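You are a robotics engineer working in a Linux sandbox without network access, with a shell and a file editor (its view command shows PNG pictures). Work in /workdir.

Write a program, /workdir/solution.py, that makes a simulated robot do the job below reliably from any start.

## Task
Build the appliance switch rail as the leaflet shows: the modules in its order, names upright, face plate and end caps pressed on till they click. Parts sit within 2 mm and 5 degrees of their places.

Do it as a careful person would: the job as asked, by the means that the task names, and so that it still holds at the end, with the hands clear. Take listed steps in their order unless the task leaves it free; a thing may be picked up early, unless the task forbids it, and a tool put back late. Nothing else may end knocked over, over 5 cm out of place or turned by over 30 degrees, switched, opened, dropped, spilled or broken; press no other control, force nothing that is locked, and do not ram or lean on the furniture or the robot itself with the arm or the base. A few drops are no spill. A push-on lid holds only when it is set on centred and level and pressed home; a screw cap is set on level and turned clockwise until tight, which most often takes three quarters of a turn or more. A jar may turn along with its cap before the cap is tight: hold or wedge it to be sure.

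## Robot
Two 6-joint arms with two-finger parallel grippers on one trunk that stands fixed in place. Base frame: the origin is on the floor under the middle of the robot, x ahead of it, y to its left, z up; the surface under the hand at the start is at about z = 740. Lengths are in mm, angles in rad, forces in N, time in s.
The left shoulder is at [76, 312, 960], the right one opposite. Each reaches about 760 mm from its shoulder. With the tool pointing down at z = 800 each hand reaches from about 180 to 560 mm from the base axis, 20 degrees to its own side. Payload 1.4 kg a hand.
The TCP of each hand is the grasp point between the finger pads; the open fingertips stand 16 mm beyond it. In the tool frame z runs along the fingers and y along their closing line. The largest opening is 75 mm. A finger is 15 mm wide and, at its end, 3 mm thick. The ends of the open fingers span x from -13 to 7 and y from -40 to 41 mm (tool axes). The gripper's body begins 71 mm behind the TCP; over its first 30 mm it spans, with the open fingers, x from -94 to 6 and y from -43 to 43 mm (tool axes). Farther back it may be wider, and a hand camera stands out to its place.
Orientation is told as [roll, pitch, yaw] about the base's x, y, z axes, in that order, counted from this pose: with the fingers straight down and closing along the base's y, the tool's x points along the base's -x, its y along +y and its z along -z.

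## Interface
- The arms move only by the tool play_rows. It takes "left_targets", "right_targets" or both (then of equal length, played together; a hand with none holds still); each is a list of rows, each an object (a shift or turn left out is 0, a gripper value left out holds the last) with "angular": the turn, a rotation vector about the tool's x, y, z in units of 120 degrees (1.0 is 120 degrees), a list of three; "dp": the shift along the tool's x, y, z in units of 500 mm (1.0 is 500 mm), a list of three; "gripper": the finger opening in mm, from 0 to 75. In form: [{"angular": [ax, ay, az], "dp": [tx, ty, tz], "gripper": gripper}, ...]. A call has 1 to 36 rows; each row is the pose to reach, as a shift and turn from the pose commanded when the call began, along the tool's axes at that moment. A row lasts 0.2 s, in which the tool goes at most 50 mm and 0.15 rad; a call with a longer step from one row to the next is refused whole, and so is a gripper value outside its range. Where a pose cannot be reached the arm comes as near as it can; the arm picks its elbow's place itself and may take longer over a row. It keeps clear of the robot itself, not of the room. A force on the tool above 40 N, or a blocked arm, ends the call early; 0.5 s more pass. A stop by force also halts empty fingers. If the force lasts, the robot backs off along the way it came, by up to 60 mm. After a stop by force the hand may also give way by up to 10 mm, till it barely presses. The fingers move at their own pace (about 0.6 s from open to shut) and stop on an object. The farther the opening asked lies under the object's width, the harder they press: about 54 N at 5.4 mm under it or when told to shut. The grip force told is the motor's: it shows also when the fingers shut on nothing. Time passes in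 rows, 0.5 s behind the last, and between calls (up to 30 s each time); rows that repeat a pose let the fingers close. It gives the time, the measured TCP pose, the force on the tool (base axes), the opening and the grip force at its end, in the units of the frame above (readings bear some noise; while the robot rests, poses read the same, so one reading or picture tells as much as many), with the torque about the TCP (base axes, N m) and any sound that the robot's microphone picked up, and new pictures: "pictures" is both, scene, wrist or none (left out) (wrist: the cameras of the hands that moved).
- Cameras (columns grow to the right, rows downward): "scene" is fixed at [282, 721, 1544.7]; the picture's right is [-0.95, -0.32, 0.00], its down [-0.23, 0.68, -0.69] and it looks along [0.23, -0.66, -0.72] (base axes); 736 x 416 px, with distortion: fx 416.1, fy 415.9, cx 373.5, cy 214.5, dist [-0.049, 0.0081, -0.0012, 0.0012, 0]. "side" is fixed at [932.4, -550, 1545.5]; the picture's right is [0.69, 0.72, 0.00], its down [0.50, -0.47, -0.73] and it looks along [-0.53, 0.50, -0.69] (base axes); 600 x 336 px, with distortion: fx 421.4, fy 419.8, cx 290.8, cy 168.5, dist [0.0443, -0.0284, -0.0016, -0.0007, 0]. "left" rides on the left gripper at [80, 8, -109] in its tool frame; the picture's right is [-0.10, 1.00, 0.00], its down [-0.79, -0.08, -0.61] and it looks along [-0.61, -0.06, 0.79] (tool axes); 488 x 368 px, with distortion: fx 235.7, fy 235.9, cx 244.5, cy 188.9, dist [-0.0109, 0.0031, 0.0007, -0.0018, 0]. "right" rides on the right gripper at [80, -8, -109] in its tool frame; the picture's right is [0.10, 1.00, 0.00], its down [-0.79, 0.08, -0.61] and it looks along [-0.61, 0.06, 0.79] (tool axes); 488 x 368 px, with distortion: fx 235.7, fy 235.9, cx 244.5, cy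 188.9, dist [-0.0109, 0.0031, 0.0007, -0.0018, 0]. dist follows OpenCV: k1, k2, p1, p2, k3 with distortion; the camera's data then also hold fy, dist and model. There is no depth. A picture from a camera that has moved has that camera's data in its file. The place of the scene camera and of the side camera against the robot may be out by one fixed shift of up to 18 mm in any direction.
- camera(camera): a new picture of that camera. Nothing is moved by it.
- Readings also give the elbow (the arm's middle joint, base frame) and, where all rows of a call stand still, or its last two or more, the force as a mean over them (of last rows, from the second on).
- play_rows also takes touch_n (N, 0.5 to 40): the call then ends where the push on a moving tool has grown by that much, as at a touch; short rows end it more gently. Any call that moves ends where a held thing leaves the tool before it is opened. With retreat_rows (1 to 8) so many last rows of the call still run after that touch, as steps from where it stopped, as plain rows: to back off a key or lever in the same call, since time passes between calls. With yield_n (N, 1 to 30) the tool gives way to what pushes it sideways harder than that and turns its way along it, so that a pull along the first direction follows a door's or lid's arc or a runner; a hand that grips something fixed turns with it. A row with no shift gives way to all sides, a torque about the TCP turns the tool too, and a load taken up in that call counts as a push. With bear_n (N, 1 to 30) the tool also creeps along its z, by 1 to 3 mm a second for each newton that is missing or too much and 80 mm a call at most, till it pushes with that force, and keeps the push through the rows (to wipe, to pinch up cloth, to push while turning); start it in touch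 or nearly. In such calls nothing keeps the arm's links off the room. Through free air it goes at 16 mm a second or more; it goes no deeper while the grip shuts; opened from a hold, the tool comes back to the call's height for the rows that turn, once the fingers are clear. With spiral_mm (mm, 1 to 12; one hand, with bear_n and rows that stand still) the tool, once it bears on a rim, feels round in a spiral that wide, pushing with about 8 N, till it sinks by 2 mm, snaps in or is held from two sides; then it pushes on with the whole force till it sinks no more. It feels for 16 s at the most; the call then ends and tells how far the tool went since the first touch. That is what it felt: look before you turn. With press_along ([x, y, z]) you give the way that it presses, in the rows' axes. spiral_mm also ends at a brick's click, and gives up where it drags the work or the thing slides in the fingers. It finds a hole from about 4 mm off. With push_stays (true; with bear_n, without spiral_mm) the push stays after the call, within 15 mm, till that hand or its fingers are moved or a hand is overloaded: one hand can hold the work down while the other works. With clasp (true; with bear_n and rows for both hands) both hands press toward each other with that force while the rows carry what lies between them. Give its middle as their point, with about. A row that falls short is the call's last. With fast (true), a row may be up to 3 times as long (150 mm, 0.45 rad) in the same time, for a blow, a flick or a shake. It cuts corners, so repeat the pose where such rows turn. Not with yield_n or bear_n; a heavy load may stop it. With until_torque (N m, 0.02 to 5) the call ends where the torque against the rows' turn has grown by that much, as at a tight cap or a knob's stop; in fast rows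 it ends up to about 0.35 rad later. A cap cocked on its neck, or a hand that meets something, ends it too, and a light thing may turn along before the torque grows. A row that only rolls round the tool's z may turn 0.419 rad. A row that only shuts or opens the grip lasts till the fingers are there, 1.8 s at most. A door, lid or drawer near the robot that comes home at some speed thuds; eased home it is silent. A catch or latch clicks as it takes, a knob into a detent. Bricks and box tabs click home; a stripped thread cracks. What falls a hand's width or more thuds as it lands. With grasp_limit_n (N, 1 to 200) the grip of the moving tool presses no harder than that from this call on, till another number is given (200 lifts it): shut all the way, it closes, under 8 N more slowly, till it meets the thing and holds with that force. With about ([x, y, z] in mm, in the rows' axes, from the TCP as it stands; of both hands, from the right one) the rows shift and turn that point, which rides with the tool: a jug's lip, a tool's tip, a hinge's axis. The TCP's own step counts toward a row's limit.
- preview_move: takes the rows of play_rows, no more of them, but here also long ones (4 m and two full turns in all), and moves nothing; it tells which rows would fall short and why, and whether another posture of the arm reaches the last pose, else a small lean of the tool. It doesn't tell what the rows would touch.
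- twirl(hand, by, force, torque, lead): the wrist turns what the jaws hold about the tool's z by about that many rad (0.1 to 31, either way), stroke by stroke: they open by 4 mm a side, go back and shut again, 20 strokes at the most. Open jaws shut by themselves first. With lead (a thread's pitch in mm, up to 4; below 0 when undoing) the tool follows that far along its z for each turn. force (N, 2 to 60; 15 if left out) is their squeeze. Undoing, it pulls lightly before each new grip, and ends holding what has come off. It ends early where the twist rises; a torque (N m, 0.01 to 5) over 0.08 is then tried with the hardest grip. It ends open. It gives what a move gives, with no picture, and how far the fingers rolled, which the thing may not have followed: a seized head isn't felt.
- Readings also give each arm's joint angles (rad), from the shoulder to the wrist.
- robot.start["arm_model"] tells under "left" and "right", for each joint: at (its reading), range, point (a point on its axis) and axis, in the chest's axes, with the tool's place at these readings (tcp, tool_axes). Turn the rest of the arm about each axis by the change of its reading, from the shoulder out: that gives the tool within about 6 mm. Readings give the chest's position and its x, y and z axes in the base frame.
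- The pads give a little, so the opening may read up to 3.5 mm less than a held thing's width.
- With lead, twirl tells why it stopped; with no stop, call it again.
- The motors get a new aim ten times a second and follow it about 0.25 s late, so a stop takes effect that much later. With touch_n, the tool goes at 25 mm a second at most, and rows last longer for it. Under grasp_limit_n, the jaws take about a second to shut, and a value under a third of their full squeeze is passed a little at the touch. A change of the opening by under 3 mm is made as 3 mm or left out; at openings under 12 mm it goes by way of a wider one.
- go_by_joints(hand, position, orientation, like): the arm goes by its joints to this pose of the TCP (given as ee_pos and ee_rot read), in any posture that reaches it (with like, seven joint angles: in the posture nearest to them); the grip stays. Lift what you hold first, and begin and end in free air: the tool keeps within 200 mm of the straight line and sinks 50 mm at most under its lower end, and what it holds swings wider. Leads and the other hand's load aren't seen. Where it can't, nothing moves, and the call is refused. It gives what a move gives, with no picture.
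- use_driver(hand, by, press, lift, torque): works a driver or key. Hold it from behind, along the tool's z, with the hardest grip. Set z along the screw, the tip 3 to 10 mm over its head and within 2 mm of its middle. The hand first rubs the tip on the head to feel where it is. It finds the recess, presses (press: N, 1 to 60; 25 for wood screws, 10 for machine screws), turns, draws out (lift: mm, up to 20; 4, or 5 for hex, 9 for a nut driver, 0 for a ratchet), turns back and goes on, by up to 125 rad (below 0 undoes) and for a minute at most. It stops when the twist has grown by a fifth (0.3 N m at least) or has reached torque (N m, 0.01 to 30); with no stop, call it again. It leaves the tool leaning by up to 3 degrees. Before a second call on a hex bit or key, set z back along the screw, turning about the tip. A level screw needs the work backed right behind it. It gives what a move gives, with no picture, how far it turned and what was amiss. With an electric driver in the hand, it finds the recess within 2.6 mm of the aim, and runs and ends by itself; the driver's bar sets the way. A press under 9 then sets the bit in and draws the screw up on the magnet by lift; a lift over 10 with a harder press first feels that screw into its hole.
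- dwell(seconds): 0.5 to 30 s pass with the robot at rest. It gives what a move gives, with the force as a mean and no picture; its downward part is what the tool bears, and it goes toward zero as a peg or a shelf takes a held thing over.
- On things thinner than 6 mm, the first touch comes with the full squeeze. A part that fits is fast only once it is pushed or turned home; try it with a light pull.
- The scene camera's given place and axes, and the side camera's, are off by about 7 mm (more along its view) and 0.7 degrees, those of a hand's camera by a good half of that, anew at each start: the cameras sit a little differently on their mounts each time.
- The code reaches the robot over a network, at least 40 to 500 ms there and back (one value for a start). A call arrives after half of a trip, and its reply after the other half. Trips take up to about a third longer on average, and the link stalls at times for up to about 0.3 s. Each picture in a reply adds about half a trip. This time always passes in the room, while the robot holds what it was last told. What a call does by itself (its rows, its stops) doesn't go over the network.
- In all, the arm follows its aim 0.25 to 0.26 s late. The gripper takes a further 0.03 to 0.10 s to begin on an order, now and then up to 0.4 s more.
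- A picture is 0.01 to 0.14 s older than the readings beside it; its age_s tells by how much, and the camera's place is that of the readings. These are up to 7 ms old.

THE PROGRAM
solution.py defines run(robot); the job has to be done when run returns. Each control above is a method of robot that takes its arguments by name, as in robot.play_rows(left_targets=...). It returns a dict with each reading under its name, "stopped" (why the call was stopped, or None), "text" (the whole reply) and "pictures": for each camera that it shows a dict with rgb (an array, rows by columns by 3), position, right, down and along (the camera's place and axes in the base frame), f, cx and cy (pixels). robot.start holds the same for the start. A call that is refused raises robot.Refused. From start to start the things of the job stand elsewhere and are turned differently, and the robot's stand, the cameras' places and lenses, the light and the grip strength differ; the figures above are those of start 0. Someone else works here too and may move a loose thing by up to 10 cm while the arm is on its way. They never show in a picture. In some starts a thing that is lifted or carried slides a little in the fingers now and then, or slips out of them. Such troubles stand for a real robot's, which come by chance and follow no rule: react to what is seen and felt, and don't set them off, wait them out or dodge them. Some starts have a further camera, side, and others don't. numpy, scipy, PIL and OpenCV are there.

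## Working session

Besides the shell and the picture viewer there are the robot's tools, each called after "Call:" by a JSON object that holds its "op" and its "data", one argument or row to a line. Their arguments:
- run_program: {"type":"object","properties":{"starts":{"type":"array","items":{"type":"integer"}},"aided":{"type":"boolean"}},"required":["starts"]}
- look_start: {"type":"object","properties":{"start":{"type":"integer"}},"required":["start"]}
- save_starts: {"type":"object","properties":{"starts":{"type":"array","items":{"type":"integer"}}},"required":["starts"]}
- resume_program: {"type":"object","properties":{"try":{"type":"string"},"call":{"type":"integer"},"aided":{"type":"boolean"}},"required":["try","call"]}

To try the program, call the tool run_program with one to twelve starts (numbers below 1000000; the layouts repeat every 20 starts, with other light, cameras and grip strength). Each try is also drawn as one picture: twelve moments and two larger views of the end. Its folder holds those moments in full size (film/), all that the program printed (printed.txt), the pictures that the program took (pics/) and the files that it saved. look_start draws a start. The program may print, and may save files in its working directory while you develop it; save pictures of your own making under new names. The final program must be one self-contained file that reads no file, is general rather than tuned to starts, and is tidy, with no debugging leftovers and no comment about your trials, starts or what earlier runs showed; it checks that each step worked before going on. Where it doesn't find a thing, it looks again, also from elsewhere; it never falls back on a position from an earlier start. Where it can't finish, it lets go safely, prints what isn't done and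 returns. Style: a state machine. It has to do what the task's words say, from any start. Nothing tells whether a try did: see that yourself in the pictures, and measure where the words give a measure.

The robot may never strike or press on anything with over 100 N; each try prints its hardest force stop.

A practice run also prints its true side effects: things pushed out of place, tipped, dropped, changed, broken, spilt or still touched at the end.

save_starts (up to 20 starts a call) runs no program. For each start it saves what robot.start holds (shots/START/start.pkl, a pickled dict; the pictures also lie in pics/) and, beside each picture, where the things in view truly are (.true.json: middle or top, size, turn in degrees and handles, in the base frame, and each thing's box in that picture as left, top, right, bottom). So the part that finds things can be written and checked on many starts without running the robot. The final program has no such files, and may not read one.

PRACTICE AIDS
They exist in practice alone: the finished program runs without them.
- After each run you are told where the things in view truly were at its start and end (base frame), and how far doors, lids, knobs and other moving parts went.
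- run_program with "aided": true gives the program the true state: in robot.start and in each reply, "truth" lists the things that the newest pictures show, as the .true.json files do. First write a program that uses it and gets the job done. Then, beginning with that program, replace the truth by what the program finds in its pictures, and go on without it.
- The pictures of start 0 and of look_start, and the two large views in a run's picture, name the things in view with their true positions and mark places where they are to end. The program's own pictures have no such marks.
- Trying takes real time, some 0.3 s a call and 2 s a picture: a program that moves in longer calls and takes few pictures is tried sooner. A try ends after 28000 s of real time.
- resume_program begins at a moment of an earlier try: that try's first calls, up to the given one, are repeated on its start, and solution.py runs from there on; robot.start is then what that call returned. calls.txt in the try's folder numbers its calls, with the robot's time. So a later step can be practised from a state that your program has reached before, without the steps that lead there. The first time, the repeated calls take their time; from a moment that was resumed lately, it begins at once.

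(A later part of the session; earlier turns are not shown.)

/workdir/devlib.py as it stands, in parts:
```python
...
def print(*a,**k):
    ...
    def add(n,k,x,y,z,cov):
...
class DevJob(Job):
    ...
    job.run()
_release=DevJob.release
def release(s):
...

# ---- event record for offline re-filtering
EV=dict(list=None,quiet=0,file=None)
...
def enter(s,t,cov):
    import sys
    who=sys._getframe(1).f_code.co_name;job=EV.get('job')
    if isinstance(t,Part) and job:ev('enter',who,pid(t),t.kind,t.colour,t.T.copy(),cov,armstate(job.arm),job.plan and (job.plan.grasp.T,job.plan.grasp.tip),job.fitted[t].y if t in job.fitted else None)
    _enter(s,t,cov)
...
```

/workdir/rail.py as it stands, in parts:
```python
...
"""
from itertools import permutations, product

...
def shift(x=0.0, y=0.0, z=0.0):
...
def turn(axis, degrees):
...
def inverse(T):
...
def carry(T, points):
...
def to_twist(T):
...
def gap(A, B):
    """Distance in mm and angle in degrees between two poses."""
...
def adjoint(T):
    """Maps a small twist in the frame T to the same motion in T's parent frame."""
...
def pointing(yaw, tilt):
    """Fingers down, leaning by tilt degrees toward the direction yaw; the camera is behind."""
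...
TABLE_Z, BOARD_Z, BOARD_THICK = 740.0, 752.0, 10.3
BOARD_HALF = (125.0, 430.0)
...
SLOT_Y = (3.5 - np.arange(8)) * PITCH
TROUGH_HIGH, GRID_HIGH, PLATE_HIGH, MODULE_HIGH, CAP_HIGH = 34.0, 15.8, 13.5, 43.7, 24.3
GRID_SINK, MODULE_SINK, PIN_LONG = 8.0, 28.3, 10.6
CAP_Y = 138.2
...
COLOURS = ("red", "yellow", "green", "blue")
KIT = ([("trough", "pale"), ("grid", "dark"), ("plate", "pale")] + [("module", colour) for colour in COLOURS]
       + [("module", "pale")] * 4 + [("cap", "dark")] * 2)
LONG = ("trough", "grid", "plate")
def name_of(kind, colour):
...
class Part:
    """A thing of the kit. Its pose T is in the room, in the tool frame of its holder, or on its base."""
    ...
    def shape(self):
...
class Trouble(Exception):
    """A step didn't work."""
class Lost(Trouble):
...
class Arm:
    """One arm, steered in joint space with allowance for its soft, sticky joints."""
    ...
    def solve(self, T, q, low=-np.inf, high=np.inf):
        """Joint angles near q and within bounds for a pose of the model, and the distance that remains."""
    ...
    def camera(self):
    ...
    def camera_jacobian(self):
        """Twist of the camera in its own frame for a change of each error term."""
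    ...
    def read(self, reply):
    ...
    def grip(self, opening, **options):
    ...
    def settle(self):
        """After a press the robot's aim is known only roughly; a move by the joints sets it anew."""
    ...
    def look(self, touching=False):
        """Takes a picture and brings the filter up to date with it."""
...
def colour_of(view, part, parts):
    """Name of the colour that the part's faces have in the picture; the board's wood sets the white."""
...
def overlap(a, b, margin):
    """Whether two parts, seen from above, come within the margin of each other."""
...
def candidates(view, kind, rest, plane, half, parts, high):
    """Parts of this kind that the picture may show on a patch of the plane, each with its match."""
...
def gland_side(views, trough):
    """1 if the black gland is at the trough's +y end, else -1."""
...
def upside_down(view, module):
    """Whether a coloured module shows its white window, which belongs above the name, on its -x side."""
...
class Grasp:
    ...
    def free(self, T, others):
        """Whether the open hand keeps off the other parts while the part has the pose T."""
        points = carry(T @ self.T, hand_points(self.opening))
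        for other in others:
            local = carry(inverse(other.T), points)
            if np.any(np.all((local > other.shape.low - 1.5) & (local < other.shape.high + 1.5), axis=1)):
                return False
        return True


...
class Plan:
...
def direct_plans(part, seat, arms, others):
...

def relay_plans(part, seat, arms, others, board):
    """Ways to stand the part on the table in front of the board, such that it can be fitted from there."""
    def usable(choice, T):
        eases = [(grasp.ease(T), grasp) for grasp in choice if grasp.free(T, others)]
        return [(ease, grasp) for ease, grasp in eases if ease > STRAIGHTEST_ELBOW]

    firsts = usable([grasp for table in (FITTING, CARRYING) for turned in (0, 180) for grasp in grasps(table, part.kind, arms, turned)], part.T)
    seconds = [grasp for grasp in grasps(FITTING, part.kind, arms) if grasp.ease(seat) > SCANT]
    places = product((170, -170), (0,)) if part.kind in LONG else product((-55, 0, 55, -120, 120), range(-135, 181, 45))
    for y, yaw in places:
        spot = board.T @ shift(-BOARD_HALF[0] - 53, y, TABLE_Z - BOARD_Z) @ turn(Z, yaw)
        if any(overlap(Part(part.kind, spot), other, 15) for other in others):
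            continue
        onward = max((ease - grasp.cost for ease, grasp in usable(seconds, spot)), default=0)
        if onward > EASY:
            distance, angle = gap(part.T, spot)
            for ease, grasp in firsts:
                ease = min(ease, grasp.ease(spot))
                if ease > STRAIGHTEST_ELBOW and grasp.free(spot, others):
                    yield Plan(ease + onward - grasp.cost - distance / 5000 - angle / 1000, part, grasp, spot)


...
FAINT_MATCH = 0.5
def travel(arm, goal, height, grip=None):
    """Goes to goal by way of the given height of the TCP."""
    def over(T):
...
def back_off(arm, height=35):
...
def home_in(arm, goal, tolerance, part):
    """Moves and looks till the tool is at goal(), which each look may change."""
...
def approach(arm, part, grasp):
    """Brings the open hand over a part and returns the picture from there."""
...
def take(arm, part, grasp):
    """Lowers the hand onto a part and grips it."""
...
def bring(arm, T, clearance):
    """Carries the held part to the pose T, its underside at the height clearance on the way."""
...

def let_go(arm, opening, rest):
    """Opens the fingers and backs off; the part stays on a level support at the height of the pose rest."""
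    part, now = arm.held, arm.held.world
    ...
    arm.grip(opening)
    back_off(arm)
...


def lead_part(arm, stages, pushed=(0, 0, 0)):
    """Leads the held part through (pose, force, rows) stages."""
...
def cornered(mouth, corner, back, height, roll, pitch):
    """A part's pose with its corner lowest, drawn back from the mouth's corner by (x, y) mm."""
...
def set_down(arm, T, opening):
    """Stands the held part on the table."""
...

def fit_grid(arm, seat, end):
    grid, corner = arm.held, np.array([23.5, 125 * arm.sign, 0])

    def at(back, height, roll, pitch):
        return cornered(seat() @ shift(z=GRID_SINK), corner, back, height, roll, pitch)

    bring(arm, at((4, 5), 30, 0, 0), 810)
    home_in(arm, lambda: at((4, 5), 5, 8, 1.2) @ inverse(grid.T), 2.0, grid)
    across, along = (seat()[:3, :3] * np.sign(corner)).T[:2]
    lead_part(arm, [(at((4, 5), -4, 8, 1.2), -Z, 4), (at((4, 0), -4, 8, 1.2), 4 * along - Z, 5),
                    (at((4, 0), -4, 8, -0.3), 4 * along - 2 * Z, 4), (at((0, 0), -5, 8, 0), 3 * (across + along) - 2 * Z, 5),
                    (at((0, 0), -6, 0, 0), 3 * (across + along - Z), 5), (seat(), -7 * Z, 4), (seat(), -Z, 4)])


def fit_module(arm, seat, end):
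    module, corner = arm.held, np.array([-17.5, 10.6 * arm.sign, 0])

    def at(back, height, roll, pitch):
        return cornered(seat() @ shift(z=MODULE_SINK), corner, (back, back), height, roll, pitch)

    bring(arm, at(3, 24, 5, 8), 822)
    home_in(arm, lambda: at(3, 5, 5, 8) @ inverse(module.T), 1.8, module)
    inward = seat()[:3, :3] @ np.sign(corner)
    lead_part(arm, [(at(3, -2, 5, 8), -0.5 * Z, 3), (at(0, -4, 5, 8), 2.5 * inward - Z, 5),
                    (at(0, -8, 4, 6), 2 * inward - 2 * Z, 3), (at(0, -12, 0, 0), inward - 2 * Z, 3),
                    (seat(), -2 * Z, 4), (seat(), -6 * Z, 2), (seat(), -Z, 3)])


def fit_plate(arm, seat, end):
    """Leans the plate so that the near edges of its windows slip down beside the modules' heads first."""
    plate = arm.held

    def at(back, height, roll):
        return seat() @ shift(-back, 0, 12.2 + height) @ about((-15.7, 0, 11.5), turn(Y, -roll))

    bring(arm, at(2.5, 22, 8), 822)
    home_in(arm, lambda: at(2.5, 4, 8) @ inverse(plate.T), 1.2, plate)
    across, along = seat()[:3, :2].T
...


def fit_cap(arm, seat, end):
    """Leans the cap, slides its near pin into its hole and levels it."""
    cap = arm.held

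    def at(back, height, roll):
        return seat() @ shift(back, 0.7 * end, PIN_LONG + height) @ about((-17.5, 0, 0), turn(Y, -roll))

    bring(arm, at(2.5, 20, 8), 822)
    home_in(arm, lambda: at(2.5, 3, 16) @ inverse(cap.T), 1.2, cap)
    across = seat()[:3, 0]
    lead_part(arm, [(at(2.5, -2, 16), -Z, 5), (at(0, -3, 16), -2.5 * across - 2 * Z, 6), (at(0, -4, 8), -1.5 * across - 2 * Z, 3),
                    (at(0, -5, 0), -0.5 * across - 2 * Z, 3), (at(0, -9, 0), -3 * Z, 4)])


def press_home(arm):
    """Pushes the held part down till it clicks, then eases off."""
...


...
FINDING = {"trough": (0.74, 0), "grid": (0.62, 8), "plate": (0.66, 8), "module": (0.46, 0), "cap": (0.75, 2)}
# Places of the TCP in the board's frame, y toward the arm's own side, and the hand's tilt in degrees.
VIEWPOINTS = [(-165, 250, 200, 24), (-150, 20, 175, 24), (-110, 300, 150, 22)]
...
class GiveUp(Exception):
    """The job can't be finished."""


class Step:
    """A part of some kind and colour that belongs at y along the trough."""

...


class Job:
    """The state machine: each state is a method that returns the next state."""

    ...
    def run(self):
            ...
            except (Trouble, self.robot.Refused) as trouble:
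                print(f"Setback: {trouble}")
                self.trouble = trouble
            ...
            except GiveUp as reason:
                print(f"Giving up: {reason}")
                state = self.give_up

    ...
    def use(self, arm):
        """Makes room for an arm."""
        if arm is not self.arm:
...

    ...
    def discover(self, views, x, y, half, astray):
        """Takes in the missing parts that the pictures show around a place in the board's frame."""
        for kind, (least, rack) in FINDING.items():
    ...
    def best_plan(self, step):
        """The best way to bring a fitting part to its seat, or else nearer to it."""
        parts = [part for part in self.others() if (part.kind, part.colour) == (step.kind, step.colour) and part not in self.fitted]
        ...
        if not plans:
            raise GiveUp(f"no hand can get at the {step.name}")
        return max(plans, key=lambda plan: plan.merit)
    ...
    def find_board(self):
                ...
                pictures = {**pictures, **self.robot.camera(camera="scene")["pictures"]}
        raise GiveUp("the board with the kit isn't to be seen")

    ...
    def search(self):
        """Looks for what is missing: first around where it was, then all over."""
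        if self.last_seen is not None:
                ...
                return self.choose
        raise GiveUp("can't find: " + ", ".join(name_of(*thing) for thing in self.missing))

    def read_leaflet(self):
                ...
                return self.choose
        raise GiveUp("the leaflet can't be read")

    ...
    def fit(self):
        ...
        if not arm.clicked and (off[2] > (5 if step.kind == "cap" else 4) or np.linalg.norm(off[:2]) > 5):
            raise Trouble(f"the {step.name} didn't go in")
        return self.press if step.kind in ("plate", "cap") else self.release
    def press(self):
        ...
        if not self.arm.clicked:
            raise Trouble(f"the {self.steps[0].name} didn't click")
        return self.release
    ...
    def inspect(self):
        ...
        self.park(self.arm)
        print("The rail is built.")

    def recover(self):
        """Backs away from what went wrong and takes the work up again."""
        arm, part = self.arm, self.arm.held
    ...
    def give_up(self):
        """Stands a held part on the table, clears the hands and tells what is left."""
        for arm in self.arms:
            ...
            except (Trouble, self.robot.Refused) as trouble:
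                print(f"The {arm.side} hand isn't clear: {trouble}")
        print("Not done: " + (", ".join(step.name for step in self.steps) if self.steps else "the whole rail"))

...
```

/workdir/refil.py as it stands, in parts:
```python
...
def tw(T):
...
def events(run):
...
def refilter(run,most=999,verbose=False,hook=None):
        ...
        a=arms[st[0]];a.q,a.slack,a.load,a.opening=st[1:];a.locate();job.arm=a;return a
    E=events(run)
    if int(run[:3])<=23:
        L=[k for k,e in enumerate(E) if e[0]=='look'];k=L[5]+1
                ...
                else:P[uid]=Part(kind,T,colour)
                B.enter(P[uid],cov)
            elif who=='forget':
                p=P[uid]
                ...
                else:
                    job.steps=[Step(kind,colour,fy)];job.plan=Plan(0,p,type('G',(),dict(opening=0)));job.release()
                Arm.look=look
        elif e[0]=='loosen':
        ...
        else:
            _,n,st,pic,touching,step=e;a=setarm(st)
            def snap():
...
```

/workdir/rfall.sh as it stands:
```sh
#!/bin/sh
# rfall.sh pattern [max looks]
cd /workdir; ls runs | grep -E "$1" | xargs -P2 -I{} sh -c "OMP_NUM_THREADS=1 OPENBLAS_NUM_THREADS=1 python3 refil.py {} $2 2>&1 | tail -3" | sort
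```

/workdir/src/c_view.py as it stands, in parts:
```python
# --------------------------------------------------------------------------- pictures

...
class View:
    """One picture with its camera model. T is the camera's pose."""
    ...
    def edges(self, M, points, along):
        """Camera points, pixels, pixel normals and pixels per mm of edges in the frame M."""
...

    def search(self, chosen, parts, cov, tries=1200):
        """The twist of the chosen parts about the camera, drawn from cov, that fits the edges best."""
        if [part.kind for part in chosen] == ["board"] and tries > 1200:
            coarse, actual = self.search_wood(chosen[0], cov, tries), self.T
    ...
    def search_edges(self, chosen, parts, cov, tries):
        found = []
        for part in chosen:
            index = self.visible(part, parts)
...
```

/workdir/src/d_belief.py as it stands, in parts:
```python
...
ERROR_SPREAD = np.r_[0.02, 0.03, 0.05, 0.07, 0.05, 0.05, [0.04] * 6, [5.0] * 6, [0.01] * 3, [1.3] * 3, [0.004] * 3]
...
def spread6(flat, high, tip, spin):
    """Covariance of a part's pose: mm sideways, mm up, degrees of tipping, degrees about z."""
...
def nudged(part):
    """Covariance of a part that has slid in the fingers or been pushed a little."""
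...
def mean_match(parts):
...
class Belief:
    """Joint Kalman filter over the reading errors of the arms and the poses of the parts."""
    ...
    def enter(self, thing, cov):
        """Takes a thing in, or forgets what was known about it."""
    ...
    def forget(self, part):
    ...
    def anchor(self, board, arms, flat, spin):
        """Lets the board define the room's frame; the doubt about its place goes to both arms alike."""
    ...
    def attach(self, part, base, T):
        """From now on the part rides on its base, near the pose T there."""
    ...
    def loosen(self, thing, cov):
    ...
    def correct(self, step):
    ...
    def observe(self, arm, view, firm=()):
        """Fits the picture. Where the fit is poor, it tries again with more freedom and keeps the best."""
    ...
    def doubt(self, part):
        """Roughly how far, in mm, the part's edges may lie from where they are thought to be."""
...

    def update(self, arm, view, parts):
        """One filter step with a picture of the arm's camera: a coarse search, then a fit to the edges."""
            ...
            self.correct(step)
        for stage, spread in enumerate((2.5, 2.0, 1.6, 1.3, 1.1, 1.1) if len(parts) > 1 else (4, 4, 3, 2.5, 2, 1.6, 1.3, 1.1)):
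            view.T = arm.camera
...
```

```bash
cd /workdir && python3 - <<'E'
def sub(p,a,b):
    s=open(p).read();assert s.count(a)==1,(p,a,s.count(a));open(p,'w').write(s.replace(a,b))
def between(p,a,b,new):
    s=open(p).read();i=s.index(a);j=s.index(b,i) if b else len(s);open(p,'w').write(s[:i]+new+s[j:])
# two-stage search moves into the filter
between('src/c_view.py','''        if [part.kind for part in chosen] == ["board"] and tries > 1200:''','        found = []\n        for part in chosen','')
sub('src/c_view.py','def search(self, chosen, parts, cov, tries=1200):','def search(self, chosen, parts, cov, tries):')
between('src/d_belief.py','    def update(self, arm','        for stage, spread in','''    def align(self, arm, view, thing, search, narrowing=1.0):
        """Moves an arm's or a part's estimate to where a search of the picture puts it, and returns the step."""
        view.T, own = arm.camera, self.rows[thing]
        J = -arm.camera_jacobian() if thing is arm else adjoint(inverse(view.T) @ thing.world)
        cov = J @ self.cov[own, own] @ J.T
        twist = search(cov * narrowing ** 2, 6000 if np.trace(cov[3:, 3:]) > 0.025 ** 2 else 1200)
        step = np.zeros(len(self.cov))
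        step[own] = self.cov[own, own] @ J.T @ np.linalg.solve(cov + 1e-10 * np.eye(6), twist)
        self.correct(step)
        return step

    def update(self, arm, view, parts):
        """One filter step with a picture of the arm's camera: coarse searches, then a fit to the edges."""
        rows, prior = self.rows[arm], np.linalg.inv(self.cov)
        vague = [part for part in parts if self.doubt(part) > (1.5 if part.holder else 2.5) and not part.base]
        known = [part for part in parts if not part.holder and (part.base or part) not in vague]
        if len(parts) == 1:
            total = self.align(arm, view, arm, partial(view.search_wood, parts[0]))
            total += self.align(arm, view, arm, partial(view.search, known, parts), 0.2)
        else:
            total = self.align(arm, view, arm, partial(view.search, known, parts))
        for thing in vague:
            riders = [part for part in parts if (part.base or part) is thing]
            total += self.align(arm, view, thing, partial(view.search, riders, parts))
''')
sub('src/a_geom.py','from itertools import','from functools import partial\nfrom itertools import')

between('src/h_hand.py','def fit_grid','def fit_plate','''def fit_grid(arm, seat, end):
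    """Dips one corner of the grid into the trough, draws it against the walls and levels it."""
    grid, corner = arm.held, np.array([23.5, 125 * arm.sign, 0])

    def at(back, height, roll, pitch):
        return cornered(seat() @ shift(z=GRID_SINK), corner, back, height, roll, pitch)

    bring(arm, at((4, 5), 30, 0, 0), 810)
    hover(arm, lambda: at((4, 5), 5, 8, 1.2), 2.0)
    across, along = (seat()[:3, :3] * np.sign(corner)).T[:2]
    lead_part(arm, [(at((4, 5), -5, 8, 1.2), -1.5 * Z, 5), (at((4, 0), -5, 8, 1.2), 4 * along - 1.5 * Z, 5),
                    (at((4, 0), -5, 8, -0.3), 4 * along - 2 * Z, 4), (at((0, 0), -5, 8, 0), 3 * (across + along) - 2 * Z, 5),
                    (at((0, 0), -6, 0, 0), 3 * (across + along - Z), 5), (seat(), -7 * Z, 4), (seat(), -Z, 4)])


def fit_module(arm, seat, end):
    """Dips one corner of the module into its window, draws it into the window's corner and levels it."""
    corner = np.array([-17.6, 10.7 * arm.sign, 0])

    def at(back, height, roll, pitch):
        return cornered(seat() @ shift(z=MODULE_SINK), corner, (back, back), height, roll, pitch)

    bring(arm, at(4.5, 24, 6, 9), 822)
    hover(arm, lambda: at(4.5, 5, 6, 9), 1.8)
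    inward = seat()[:3, :3] @ np.sign(corner)
    lead_part(arm, [(at(4.5, -4, 6, 9), -1.5 * Z, 4), (at(4, -4, 6, 9), -2 * Z, 1), (at(0, -5, 6, 9), 2.5 * inward - 2 * Z, 5),
                    (at(0, -8, 4, 6), 2 * inward - 2 * Z, 3), (at(0, -12, 0, 0), inward - 2 * Z, 3),
                    (seat(), -2 * Z, 4), (seat(), -6 * Z, 2), (seat(), -Z, 3)])


''')
sub('src/h_hand.py','    grid, corner = arm.held, np.array([23.5','    corner = np.array([23.5')
sub('src/h_hand.py','''heads first."""
    plate = arm.held

''','''heads first."""
''')
sub('src/h_hand.py','home_in(arm, lambda: at(2.5, 4, 8) @ inverse(plate.T), 1.2, plate)','hover(arm, lambda: at(2.5, 4, 8), 1.2)')
between('src/h_hand.py','def fit_cap','def press_home','''def fit_cap(arm, seat, end):
    """Stands the cap on its pins and zigzags it along the face plate's end till they drop into their holes."""
    def at(back, out, height):
        return seat() @ shift(back, out * end, PIN_LONG + height)

    bring(arm, at(4, 1.5, 20), 822)
    hover(arm, lambda: at(4, 1.5, 5), 2.0)
    across, outward = seat()[:3, 0], end * seat()[:3, 1]
    zigzag = [(at(back, 1.75 * side - 0.25, -3), 2 * side * outward - 0.7 * across - 2.5 * Z, 4)
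              for back, side in zip(range(4, -5, -1), cycle((-1, 1)))]
    lead_part(arm, [(at(4, 1.5, -2), -Z, 4), *zigzag, (at(0, 0, -5), -2.5 * Z, 4), (at(0, 0, -9), -3 * Z, 4)])


''')
sub('src/a_geom.py','import permutations, product','import cycle, permutations, product')
sub('src/h_hand.py','''def let_go(arm''','''def hover(arm, goal, tolerance):
    """Holds the part at goal() over the rail, and makes sure that the rail is there."""
    part = arm.held
    home_in(arm, lambda: goal() @ inverse(part.T), tolerance, part)
    rail = [other for other in arm.belief.parts if other.kind == "trough" or other.base]
    if mean_match(rail) < FAINT_MATCH:
        raise Lost(next(other for other in rail if not other.base))


def let_go(arm''')
E
cat > src/i_job.py <<'E'
# --------------------------------------------------------------------------- the job

FIT = {"grid": fit_grid, "module": fit_module, "plate": fit_plate, "cap": fit_cap}
SEAT_Z = {"grid": TROUGH_HIGH - GRID_SINK, "module": TROUGH_HIGH - GRID_SINK + GRID_HIGH - MODULE_SINK,
          "plate": TROUGH_HIGH, "cap": TROUGH_HIGH - PIN_LONG}
# For each kind, long ones first: the least match that counts as found, and the height of its rack on the board.
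FINDING = {"trough": (0.74, 0), "grid": (0.62, 8), "plate": (0.66, 8), "module": (0.46, 0), "cap": (0.75, 2)}
# Places of the TCP in the board's frame, y toward the arm's own side, and the hand's tilt in degrees.
OVERVIEW = (-150, 20, 175, 24)
VIEWPOINTS = [(-165, 250, 200, 24), (-110, 300, 150, 22), OVERVIEW]
MORE_VIEWPOINTS = [(-70, 340, 140, 24), (-120, 170, 150, 20), (-90, 0, 150, 28), (-200, 100, 170, 12), (-200, 330, 170, 12)]
LEAFLET_VIEWS = [("left", -20), ("right", -80), ("left", 40), ("left", -60), ("left", 100), ("right", -150), ("left", 170)]
MOST_SETBACKS = 10


class GiveUp(Exception):
    """The job can't be finished."""


class Step:
    """A part of some kind and colour that belongs at y along the trough."""

    def __init__(self, kind, colour, y=0.0):
        self.kind, self.colour, self.y = kind, colour, y
        self.name, self.place = name_of(kind, colour), shift(0, y, SEAT_Z[kind])


class Job:
    """The state machine: each state is a method that returns the next state."""

    def __init__(self, robot):
        self.robot, self.belief = robot, Belief()
        self.arms = [Arm(robot, side, self.belief) for side in ("left", "right")]
        self.arm = self.arms[0]
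        self.board = self.plan = self.trouble = self.gland = self.steps = self.last_seen = None
        self.missing, self.setbacks = list(KIT), 0

    def run(self):
        state = self.find_board
        while state:
            try:
                state = state()
            except (Trouble, self.robot.Refused) as trouble:
                print(f"Setback: {trouble}")
                self.trouble = trouble
                self.setbacks += 1
                state = self.recover if self.setbacks <= MOST_SETBACKS else self.give_up
            except GiveUp as reason:
                print(f"Giving up: {reason}")
                state = self.give_up

    # ----- helpers

    @property
    def trough(self):
        return next(part for part in self.belief.parts if part.kind == "trough")

    @property
    def fitted(self):
        return [part for part in self.belief.parts if part.base]

    def others(self, part=None):
        return [other for other in self.belief.parts if other not in (part, self.board)]

    def seat(self, step):
        return self.trough.T @ step.place

    def park(self, arm):
        rest = shift(330, 330 * arm.sign, 960) @ pointing(0, 0)
        if gap(arm.tool, rest)[0] > 40:
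            travel(arm, rest, 900)

    def use(self, arm):
        """Makes room for an arm."""
        if arm is not self.arm:
            self.park(self.arm)
        self.arm = arm
        arm.settle()
        return arm

    def look_from(self, arm, x, y, z, tilt):
        travel(self.use(arm), self.board.T @ shift(x, y * arm.sign, z) @ pointing(0, tilt), 880, grip=None if arm.held else 75)
        return arm.look()

    def discover(self, views, x, y, half, astray):
        """Takes in the missing parts that the pictures show around a place in the board's frame."""
        for kind, (least, rack) in FINDING.items():
            if all(kind != wanted for wanted, _ in self.missing):
                continue
            found = []
            for view, height in product(views, {rack, 0, TABLE_Z - BOARD_Z} if astray else [rack]):
                high = 1.5 if height > 0 else 0.3
                for part in candidates(view, kind, np.eye(4), self.board.T @ shift(x, y, height), half, self.others(), high):
                    on_board = np.all(np.abs((inverse(self.board.T) @ part.T)[:2, 3]) < BOARD_HALF)
                    if part.match > least and on_board == (height >= 0):
                        found.append((part, high))
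            for part, high in sorted(found, key=lambda entry: -entry[0].match):
                if (kind, part.colour) in self.missing and not any(overlap(part, other, -3) for other in self.others()):
                    self.missing.remove((kind, part.colour))
                    self.belief.enter(part, spread6(3.0, high, 0.2, np.degrees(2.5 / part.shape.radius)))
            if kind in LONG and any(kind == wanted for wanted, _ in self.missing):
                break
        self.belief.observe(self.arm, views[-1])
        if self.gland is None and ("trough", "pale") not in self.missing:
            self.gland = gland_side(views, self.trough)

    def lose(self, part):
        self.last_seen = (inverse(self.board.T) @ part.world)[:2, 3]
        if part.holder:
            part.T, part.holder.held, part.holder = part.world, None, None
        self.belief.forget(part)
        self.missing.append((part.kind, part.colour))

    def best_plan(self, step):
        """The best way to bring a fitting part to its seat, or else nearer to it."""
        parts = [part for part in self.others() if (part.kind, part.colour) == (step.kind, step.colour) and not part.base]
        seat = self.seat(step)
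        plans = [plan for part in parts for plan in direct_plans(part, seat, self.arms, self.others(part))]
        plans = plans or [plan for part in parts for plan in relay_plans(part, seat, self.arms, self.others(part), self.board)]
        if not plans:
            raise GiveUp(f"no hand can get at the {step.name}")
        return max(plans, key=lambda plan: plan.merit)

    # ----- states

    def find_board(self):
        pictures = self.robot.start["pictures"]
        for name in ("scene", "side", "scene"):
            if name in pictures:
                fit, T = find_board(View(pictures[name]))
                if fit > 0.35:
                    self.board = Part("board", T)
                    self.belief.anchor(self.board, self.arms, 14, 1.2)
                    return self.survey
                for arm in self.arms:
                    self.park(self.use(arm))
                pictures = {**pictures, **self.robot.camera(camera="scene")["pictures"]}
        raise GiveUp("the board with the kit isn't to be seen")

    def survey(self):
        views = [self.look_from(arm, *viewpoint) for arm in self.arms[::-1] for viewpoint in VIEWPOINTS]
        self.discover(views, 0, 0, np.add(BOARD_HALF, 10), False)
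        return self.choose

    def search(self):
        """Looks for what is missing: first around where it was, then all over."""
        if self.last_seen is not None:
            x, y = self.last_seen
            for dx, dy in ((-40, 0), (-70, 90), (-70, -90), (-130, 0)):
                arm = self.arms[int(y + dy < -30)]
                view = self.look_from(arm, np.clip(x + dx, -240, -50), np.clip(y + dy, -400, 400) * arm.sign, 135, 14)
                self.discover([view], x, y, (170, 170), True)
                if not self.missing:
                    return self.choose
        for viewpoint in MORE_VIEWPOINTS + VIEWPOINTS:
            views = [self.look_from(arm, *viewpoint) for arm in self.arms]
            self.discover(views, -50, 0, np.add(BOARD_HALF, 100), True)
            if not self.missing:
                return self.choose
        raise GiveUp("can't find: " + ", ".join(name_of(*thing) for thing in self.missing))

    def read_leaflet(self):
        for side, y in LEAFLET_VIEWS:
            arm = self.use(self.arms[side == "right"])
            travel(arm, self.board.T @ shift(100, y, 130) @ pointing(0, 55), 880, grip=75)
            order = read_leaflet(arm.snap())
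            if order:
                modules = [Step("module", colour, y * self.gland) for colour, y in zip(order, SLOT_Y)]
                modules.sort(key=lambda step: step.colour not in COLOURS)
                self.steps = [Step("grid", "dark"), *modules, Step("plate", "pale"), Step("cap", "dark", CAP_Y), Step("cap", "dark", -CAP_Y)]
                return self.choose
        raise GiveUp("the leaflet can't be read")

    def choose(self):
        if self.missing:
            return self.search
        if self.steps is None:
            return self.read_leaflet
        if not self.steps:
            return self.inspect
        if self.plan and self.plan.part.holder:
            self.use(self.plan.grasp.arm)
            return self.fit if self.plan.spot is None else self.put_aside
        if not self.fitted:
            # Later the rail would be in the way of a far reach for the face plate.
            self.plan = self.best_plan(next(step for step in self.steps if step.kind == "plate"))
            if self.plan.spot is not None:
                return self.pick
        self.plan = self.best_plan(self.steps[0])
        return self.pick

    def pick(self):
        part, grasp = self.plan.part, self.plan.grasp
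        arm = self.use(grasp.arm)
        view = approach(arm, part, grasp)
        if part.kind == "module":
            if colour_of(view, part, self.belief.parts) in set(COLOURS) - {part.colour}:
                raise Lost(part)
            if part.colour in COLOURS and upside_down(view, Part("module", part.T @ turn(Z, 90 - 90 * self.gland))):
                part.T = part.T @ turn(Z, 180)
                self.belief.enter(part, spread6(1.5, 0.3, 0.2, 2))
                return self.choose
        take(arm, part, grasp)
        return self.fit if self.plan.spot is None else self.put_aside

    def put_aside(self):
        set_down(self.arm, self.plan.spot, self.plan.grasp.opening)
        return self.choose

    def fit(self):
        arm, step, part = self.arm, self.steps[0], self.plan.part
        FIT[step.kind](arm, lambda: self.seat(step), np.sign(step.y))
        arm.look(touching=True)
        off = to_twist(inverse(self.seat(step)) @ part.world)
        if not arm.clicked and (off[2] > (5 if step.kind == "cap" else 4) or np.linalg.norm(off[:2]) > 5):
            raise Trouble(f"the {step.name} didn't go in")
        return self.press if step.kind in ("plate", "cap") else self.release

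    def press(self):
        if not self.arm.clicked:
            press_home(self.arm)
        if not self.arm.clicked:
            raise Trouble(f"the {self.steps[0].name} didn't click")
        return self.release

    def release(self):
        self.belief.loosen(self.trough, spread6(0.5, 0, 0, 0.1))
        let_go(self.arm, 42 if self.steps[0].kind == "module" else self.plan.grasp.opening, self.seat(self.steps[0]))
        return self.check

    def check(self):
        """Makes sure that the part has stayed in its seat, if need be from a second viewpoint."""
        step, part = self.steps[0], self.plan.part

        def seated():
            distance, angle = gap(part.T, self.seat(step))
            return part.match > FAINT_MATCH and distance < 4 and angle < 6

        if not seated():
            self.belief.loosen(part, nudged(part))
            self.look_from(self.arm, *OVERVIEW)
            if not seated() and not self.arm.clicked:
                raise Lost(part)
        self.belief.attach(part, self.trough, self.steps.pop(0).place)
        self.setbacks, self.arm.clicked = 0, False
        return self.choose

    def inspect(self):
        self.look_from(self.arm, *OVERVIEW)
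        doubtful = [part.name for part in self.fitted if part.seen > 20 and part.match < FAINT_MATCH]
        self.park(self.arm)
        print("The rail is built." + (f" Not seen clearly in place: {', '.join(doubtful)}." if doubtful else ""))

    def recover(self):
        """Backs away from what went wrong and takes the work up again."""
        arm, held = self.arm, self.arm.held
        lost, self.trouble = self.trouble.part if isinstance(self.trouble, Lost) else None, None
        if arm.clicked:
            return self.release if held else self.check
        if held and arm.opening < self.plan.grasp.width - 6:
            self.lose(held)
        elif lost and lost.kind == "trough" and self.fitted:
            self.belief.loosen(lost, spread6(8, 0, 0, 2))
        elif lost and lost is not held:
            self.lose(lost)
        elif held and self.setbacks > 1:
            self.belief.loosen(held, nudged(held) / 4)
        if not arm.held and self.plan:
            arm.grip(self.plan.grasp.opening)
        if arm.tool[2, 3] < 870:
            back_off(arm, 40)
        arm.settle()
        if self.setbacks % 3 == 0:
            self.belief.loosen(arm, np.diag((0.1 * ERROR_SPREAD) ** 2))
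            self.look_from(arm, *OVERVIEW)
        return self.choose if self.gland else self.survey

    def give_up(self):
        """Stands a held part on the table, clears the hands and tells what is left."""
        for arm in self.arms:
            try:
                if arm.held:
                    grasp = self.plan.grasp
                    spots = free_spots(arm.held, self.others(arm.held), self.board)
                    set_down(self.use(arm), max(spots, key=grasp.ease, default=arm.held.world), grasp.opening)
                self.park(arm)
            except (Trouble, self.robot.Refused) as trouble:
                print(f"The {arm.side} hand isn't clear: {trouble}")
        left = ["the whole rail"] if self.steps is None else [step.name for step in self.steps]
        print("Not done: " + (", ".join(left) or "the last look"))


def run(robot):
    Job(robot).run()
E
python3 - <<'E'
def sub(p,a,b):
    s=open(p).read();assert s.count(a)==1,(p,a,s.count(a));open(p,'w').write(s.replace(a,b))
p='/workdir/src/g_plan.py'
sub(p,'carry(inverse(other.T), points)','carry(inverse(other.world), points)')
sub(p,'''    places = product((170, -170), (0,)) if part.kind in LONG else product((-55, 0, 55, -120, 120), range(-135, 181, 45))
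    for y, yaw in places:
        spot = board.T @ shift(-BOARD_HALF[0] - 53, y, TABLE_Z - BOARD_Z) @ turn(Z, yaw)
        if any(overlap(Part(part.kind, spot), other, 15) for other in others):
            continue
''','''    for spot in free_spots(part, others, board):
''')
sub(p,'''def relay_plans(part, seat, arms, others, board):
    """Ways to stand the part on the table in front of the board, such that it can be fitted from there."""''','''def free_spots(part, others, board):
    """Poses in which the part can stand on the table in front of the board."""
    places = product((170, -170), (0,)) if part.kind in LONG else product((-55, 0, 55, -120, 120), range(-135, 181, 45))
    spots = [board.T @ shift(-BOARD_HALF[0] - 53, y, TABLE_Z - BOARD_Z) @ turn(Z, yaw) for y, yaw in places]
    return [spot for spot in spots if not any(overlap(Part(part.kind, spot), other, 15) for other in others)]


def relay_plans(part, seat, arms, others, board):
    """Ways to stand the part on a free spot, such that it can be fitted from there."""''')
p='/workdir/devlib.py';s=open(p).read()
a=s.index('_release=DevJob.release');b=s.index('# ---- event record')
s=s[:a]+'''_check=Job.check
def check(s):
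    step,part=s.steps[0],s.plan.part
    print('   after',tw(inverse(s.seat(step))@part.T),part.seen,round(float(part.match),2));return _check(s)
DevJob.check=check
_inspect=DevJob.inspect
def inspect(s):
    r=_inspect(s)
    print('   final',' '.join(f'{p.name[:3]}:{p.seen}/{p.match:.2f}' for p in s.fitted))
    return r
DevJob.inspect=inspect

'''+s[b:]
s=s.replace("job.fitted[t].y if t in job.fitted else None)","job.steps[0].y if job.plan and job.plan.spot is None else None)")
open(p,'w').write(s)
p='/workdir/refil.py';s=open(p).read()
s=s.replace("job.release()\n","job.release();B.attach(p,job.trough,job.steps[0].place)\n").replace("B.enter(P[uid],cov)\n","B.enter(P[uid],cov);fresh=who=='discover'\n")
s=s.replace("            _,n,st,pic,touching,step=e;","            if fresh and int(run[:3])>23:B.observe(a,v)\n            fresh=False\n            _,n,st,pic,touching,step=e;").replace("    E=events(run)\n","    E=events(run);fresh=False\n")
open(p,'w').write(s)
E
cd /workdir; ./build.sh; python3 -m pyflakes rail.py 2>/dev/null; ./rfall.sh "^023|^019" 6 | awk '{m=1;for(i=2;i<=7;i++)if($i<m)m=$i; printf "%s ",m}'; echo; ./rfall.sh "^023_start31[25]"; cp dev_solution.py solution.py; cp rail.py tmp/rail024.py
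```

```text
0.90 0.95 0.94 0.94 0.93 0.92 0.92 0.94 0.92 0.95 0.95 0.94 0.95 0.96 0.94 0.93 0.94 0.95 
023 312 score mean 0.912 p5 0.81 min 0.77 trough max [1.2 1.3 1.1] off rms [0.6 0.5 0.7] max [0.7 0.8 1.1] cpu 31
023 315 score mean 0.928 p5 0.86 min 0.83 trough max [1.2 1.3 0.8] off rms [0.5 0.6 0.8] max [0.7 1.  1.1] cpu 26
```

```bash
cd /workdir; ls; cat build.sh; cat solution.py | head -30; wc -l rail.py src/*.py
```

```text
__pycache__
a1.py
a2.py
a3.py
build.sh
c1.py
c2.py
c3.py
c4.py
dev.py
dev_solution.py
devlib.py
f1.py
f2.py
g1.py
g2.py
g3.py
g4.py
g5.py
id1.py
id2.py
kin.py
lg.sh
mkev.py
mont.py
pics
r1.py
rail.py
refil.py
rep.py
rfall.sh
rot.py
runs
shots
solution.py
src
start0
summ.py
surv.py
t1.py
t10.py
t11.py
t12.py
t13.py
t2.py
t3.py
t4.py
t5.py
t6.py
t7.py
t8.py
t9.py
tmp
trk.py
v
#!/bin/sh
cd /workdir; cat src/*.py > rail.py
import sys;sys.path.insert(0,'/workdir')
from devlib import *
def run(robot): dev_run(robot)
  1652 rail.py
    95 src/a_geom.py
   155 src/b_kit.py
   238 src/c_view.py
   182 src/d_belief.py
   238 src/e_arm.py
   167 src/f_find.py
    95 src/g_plan.py
   188 src/h_hand.py
   294 src/i_job.py
  3304 total
```

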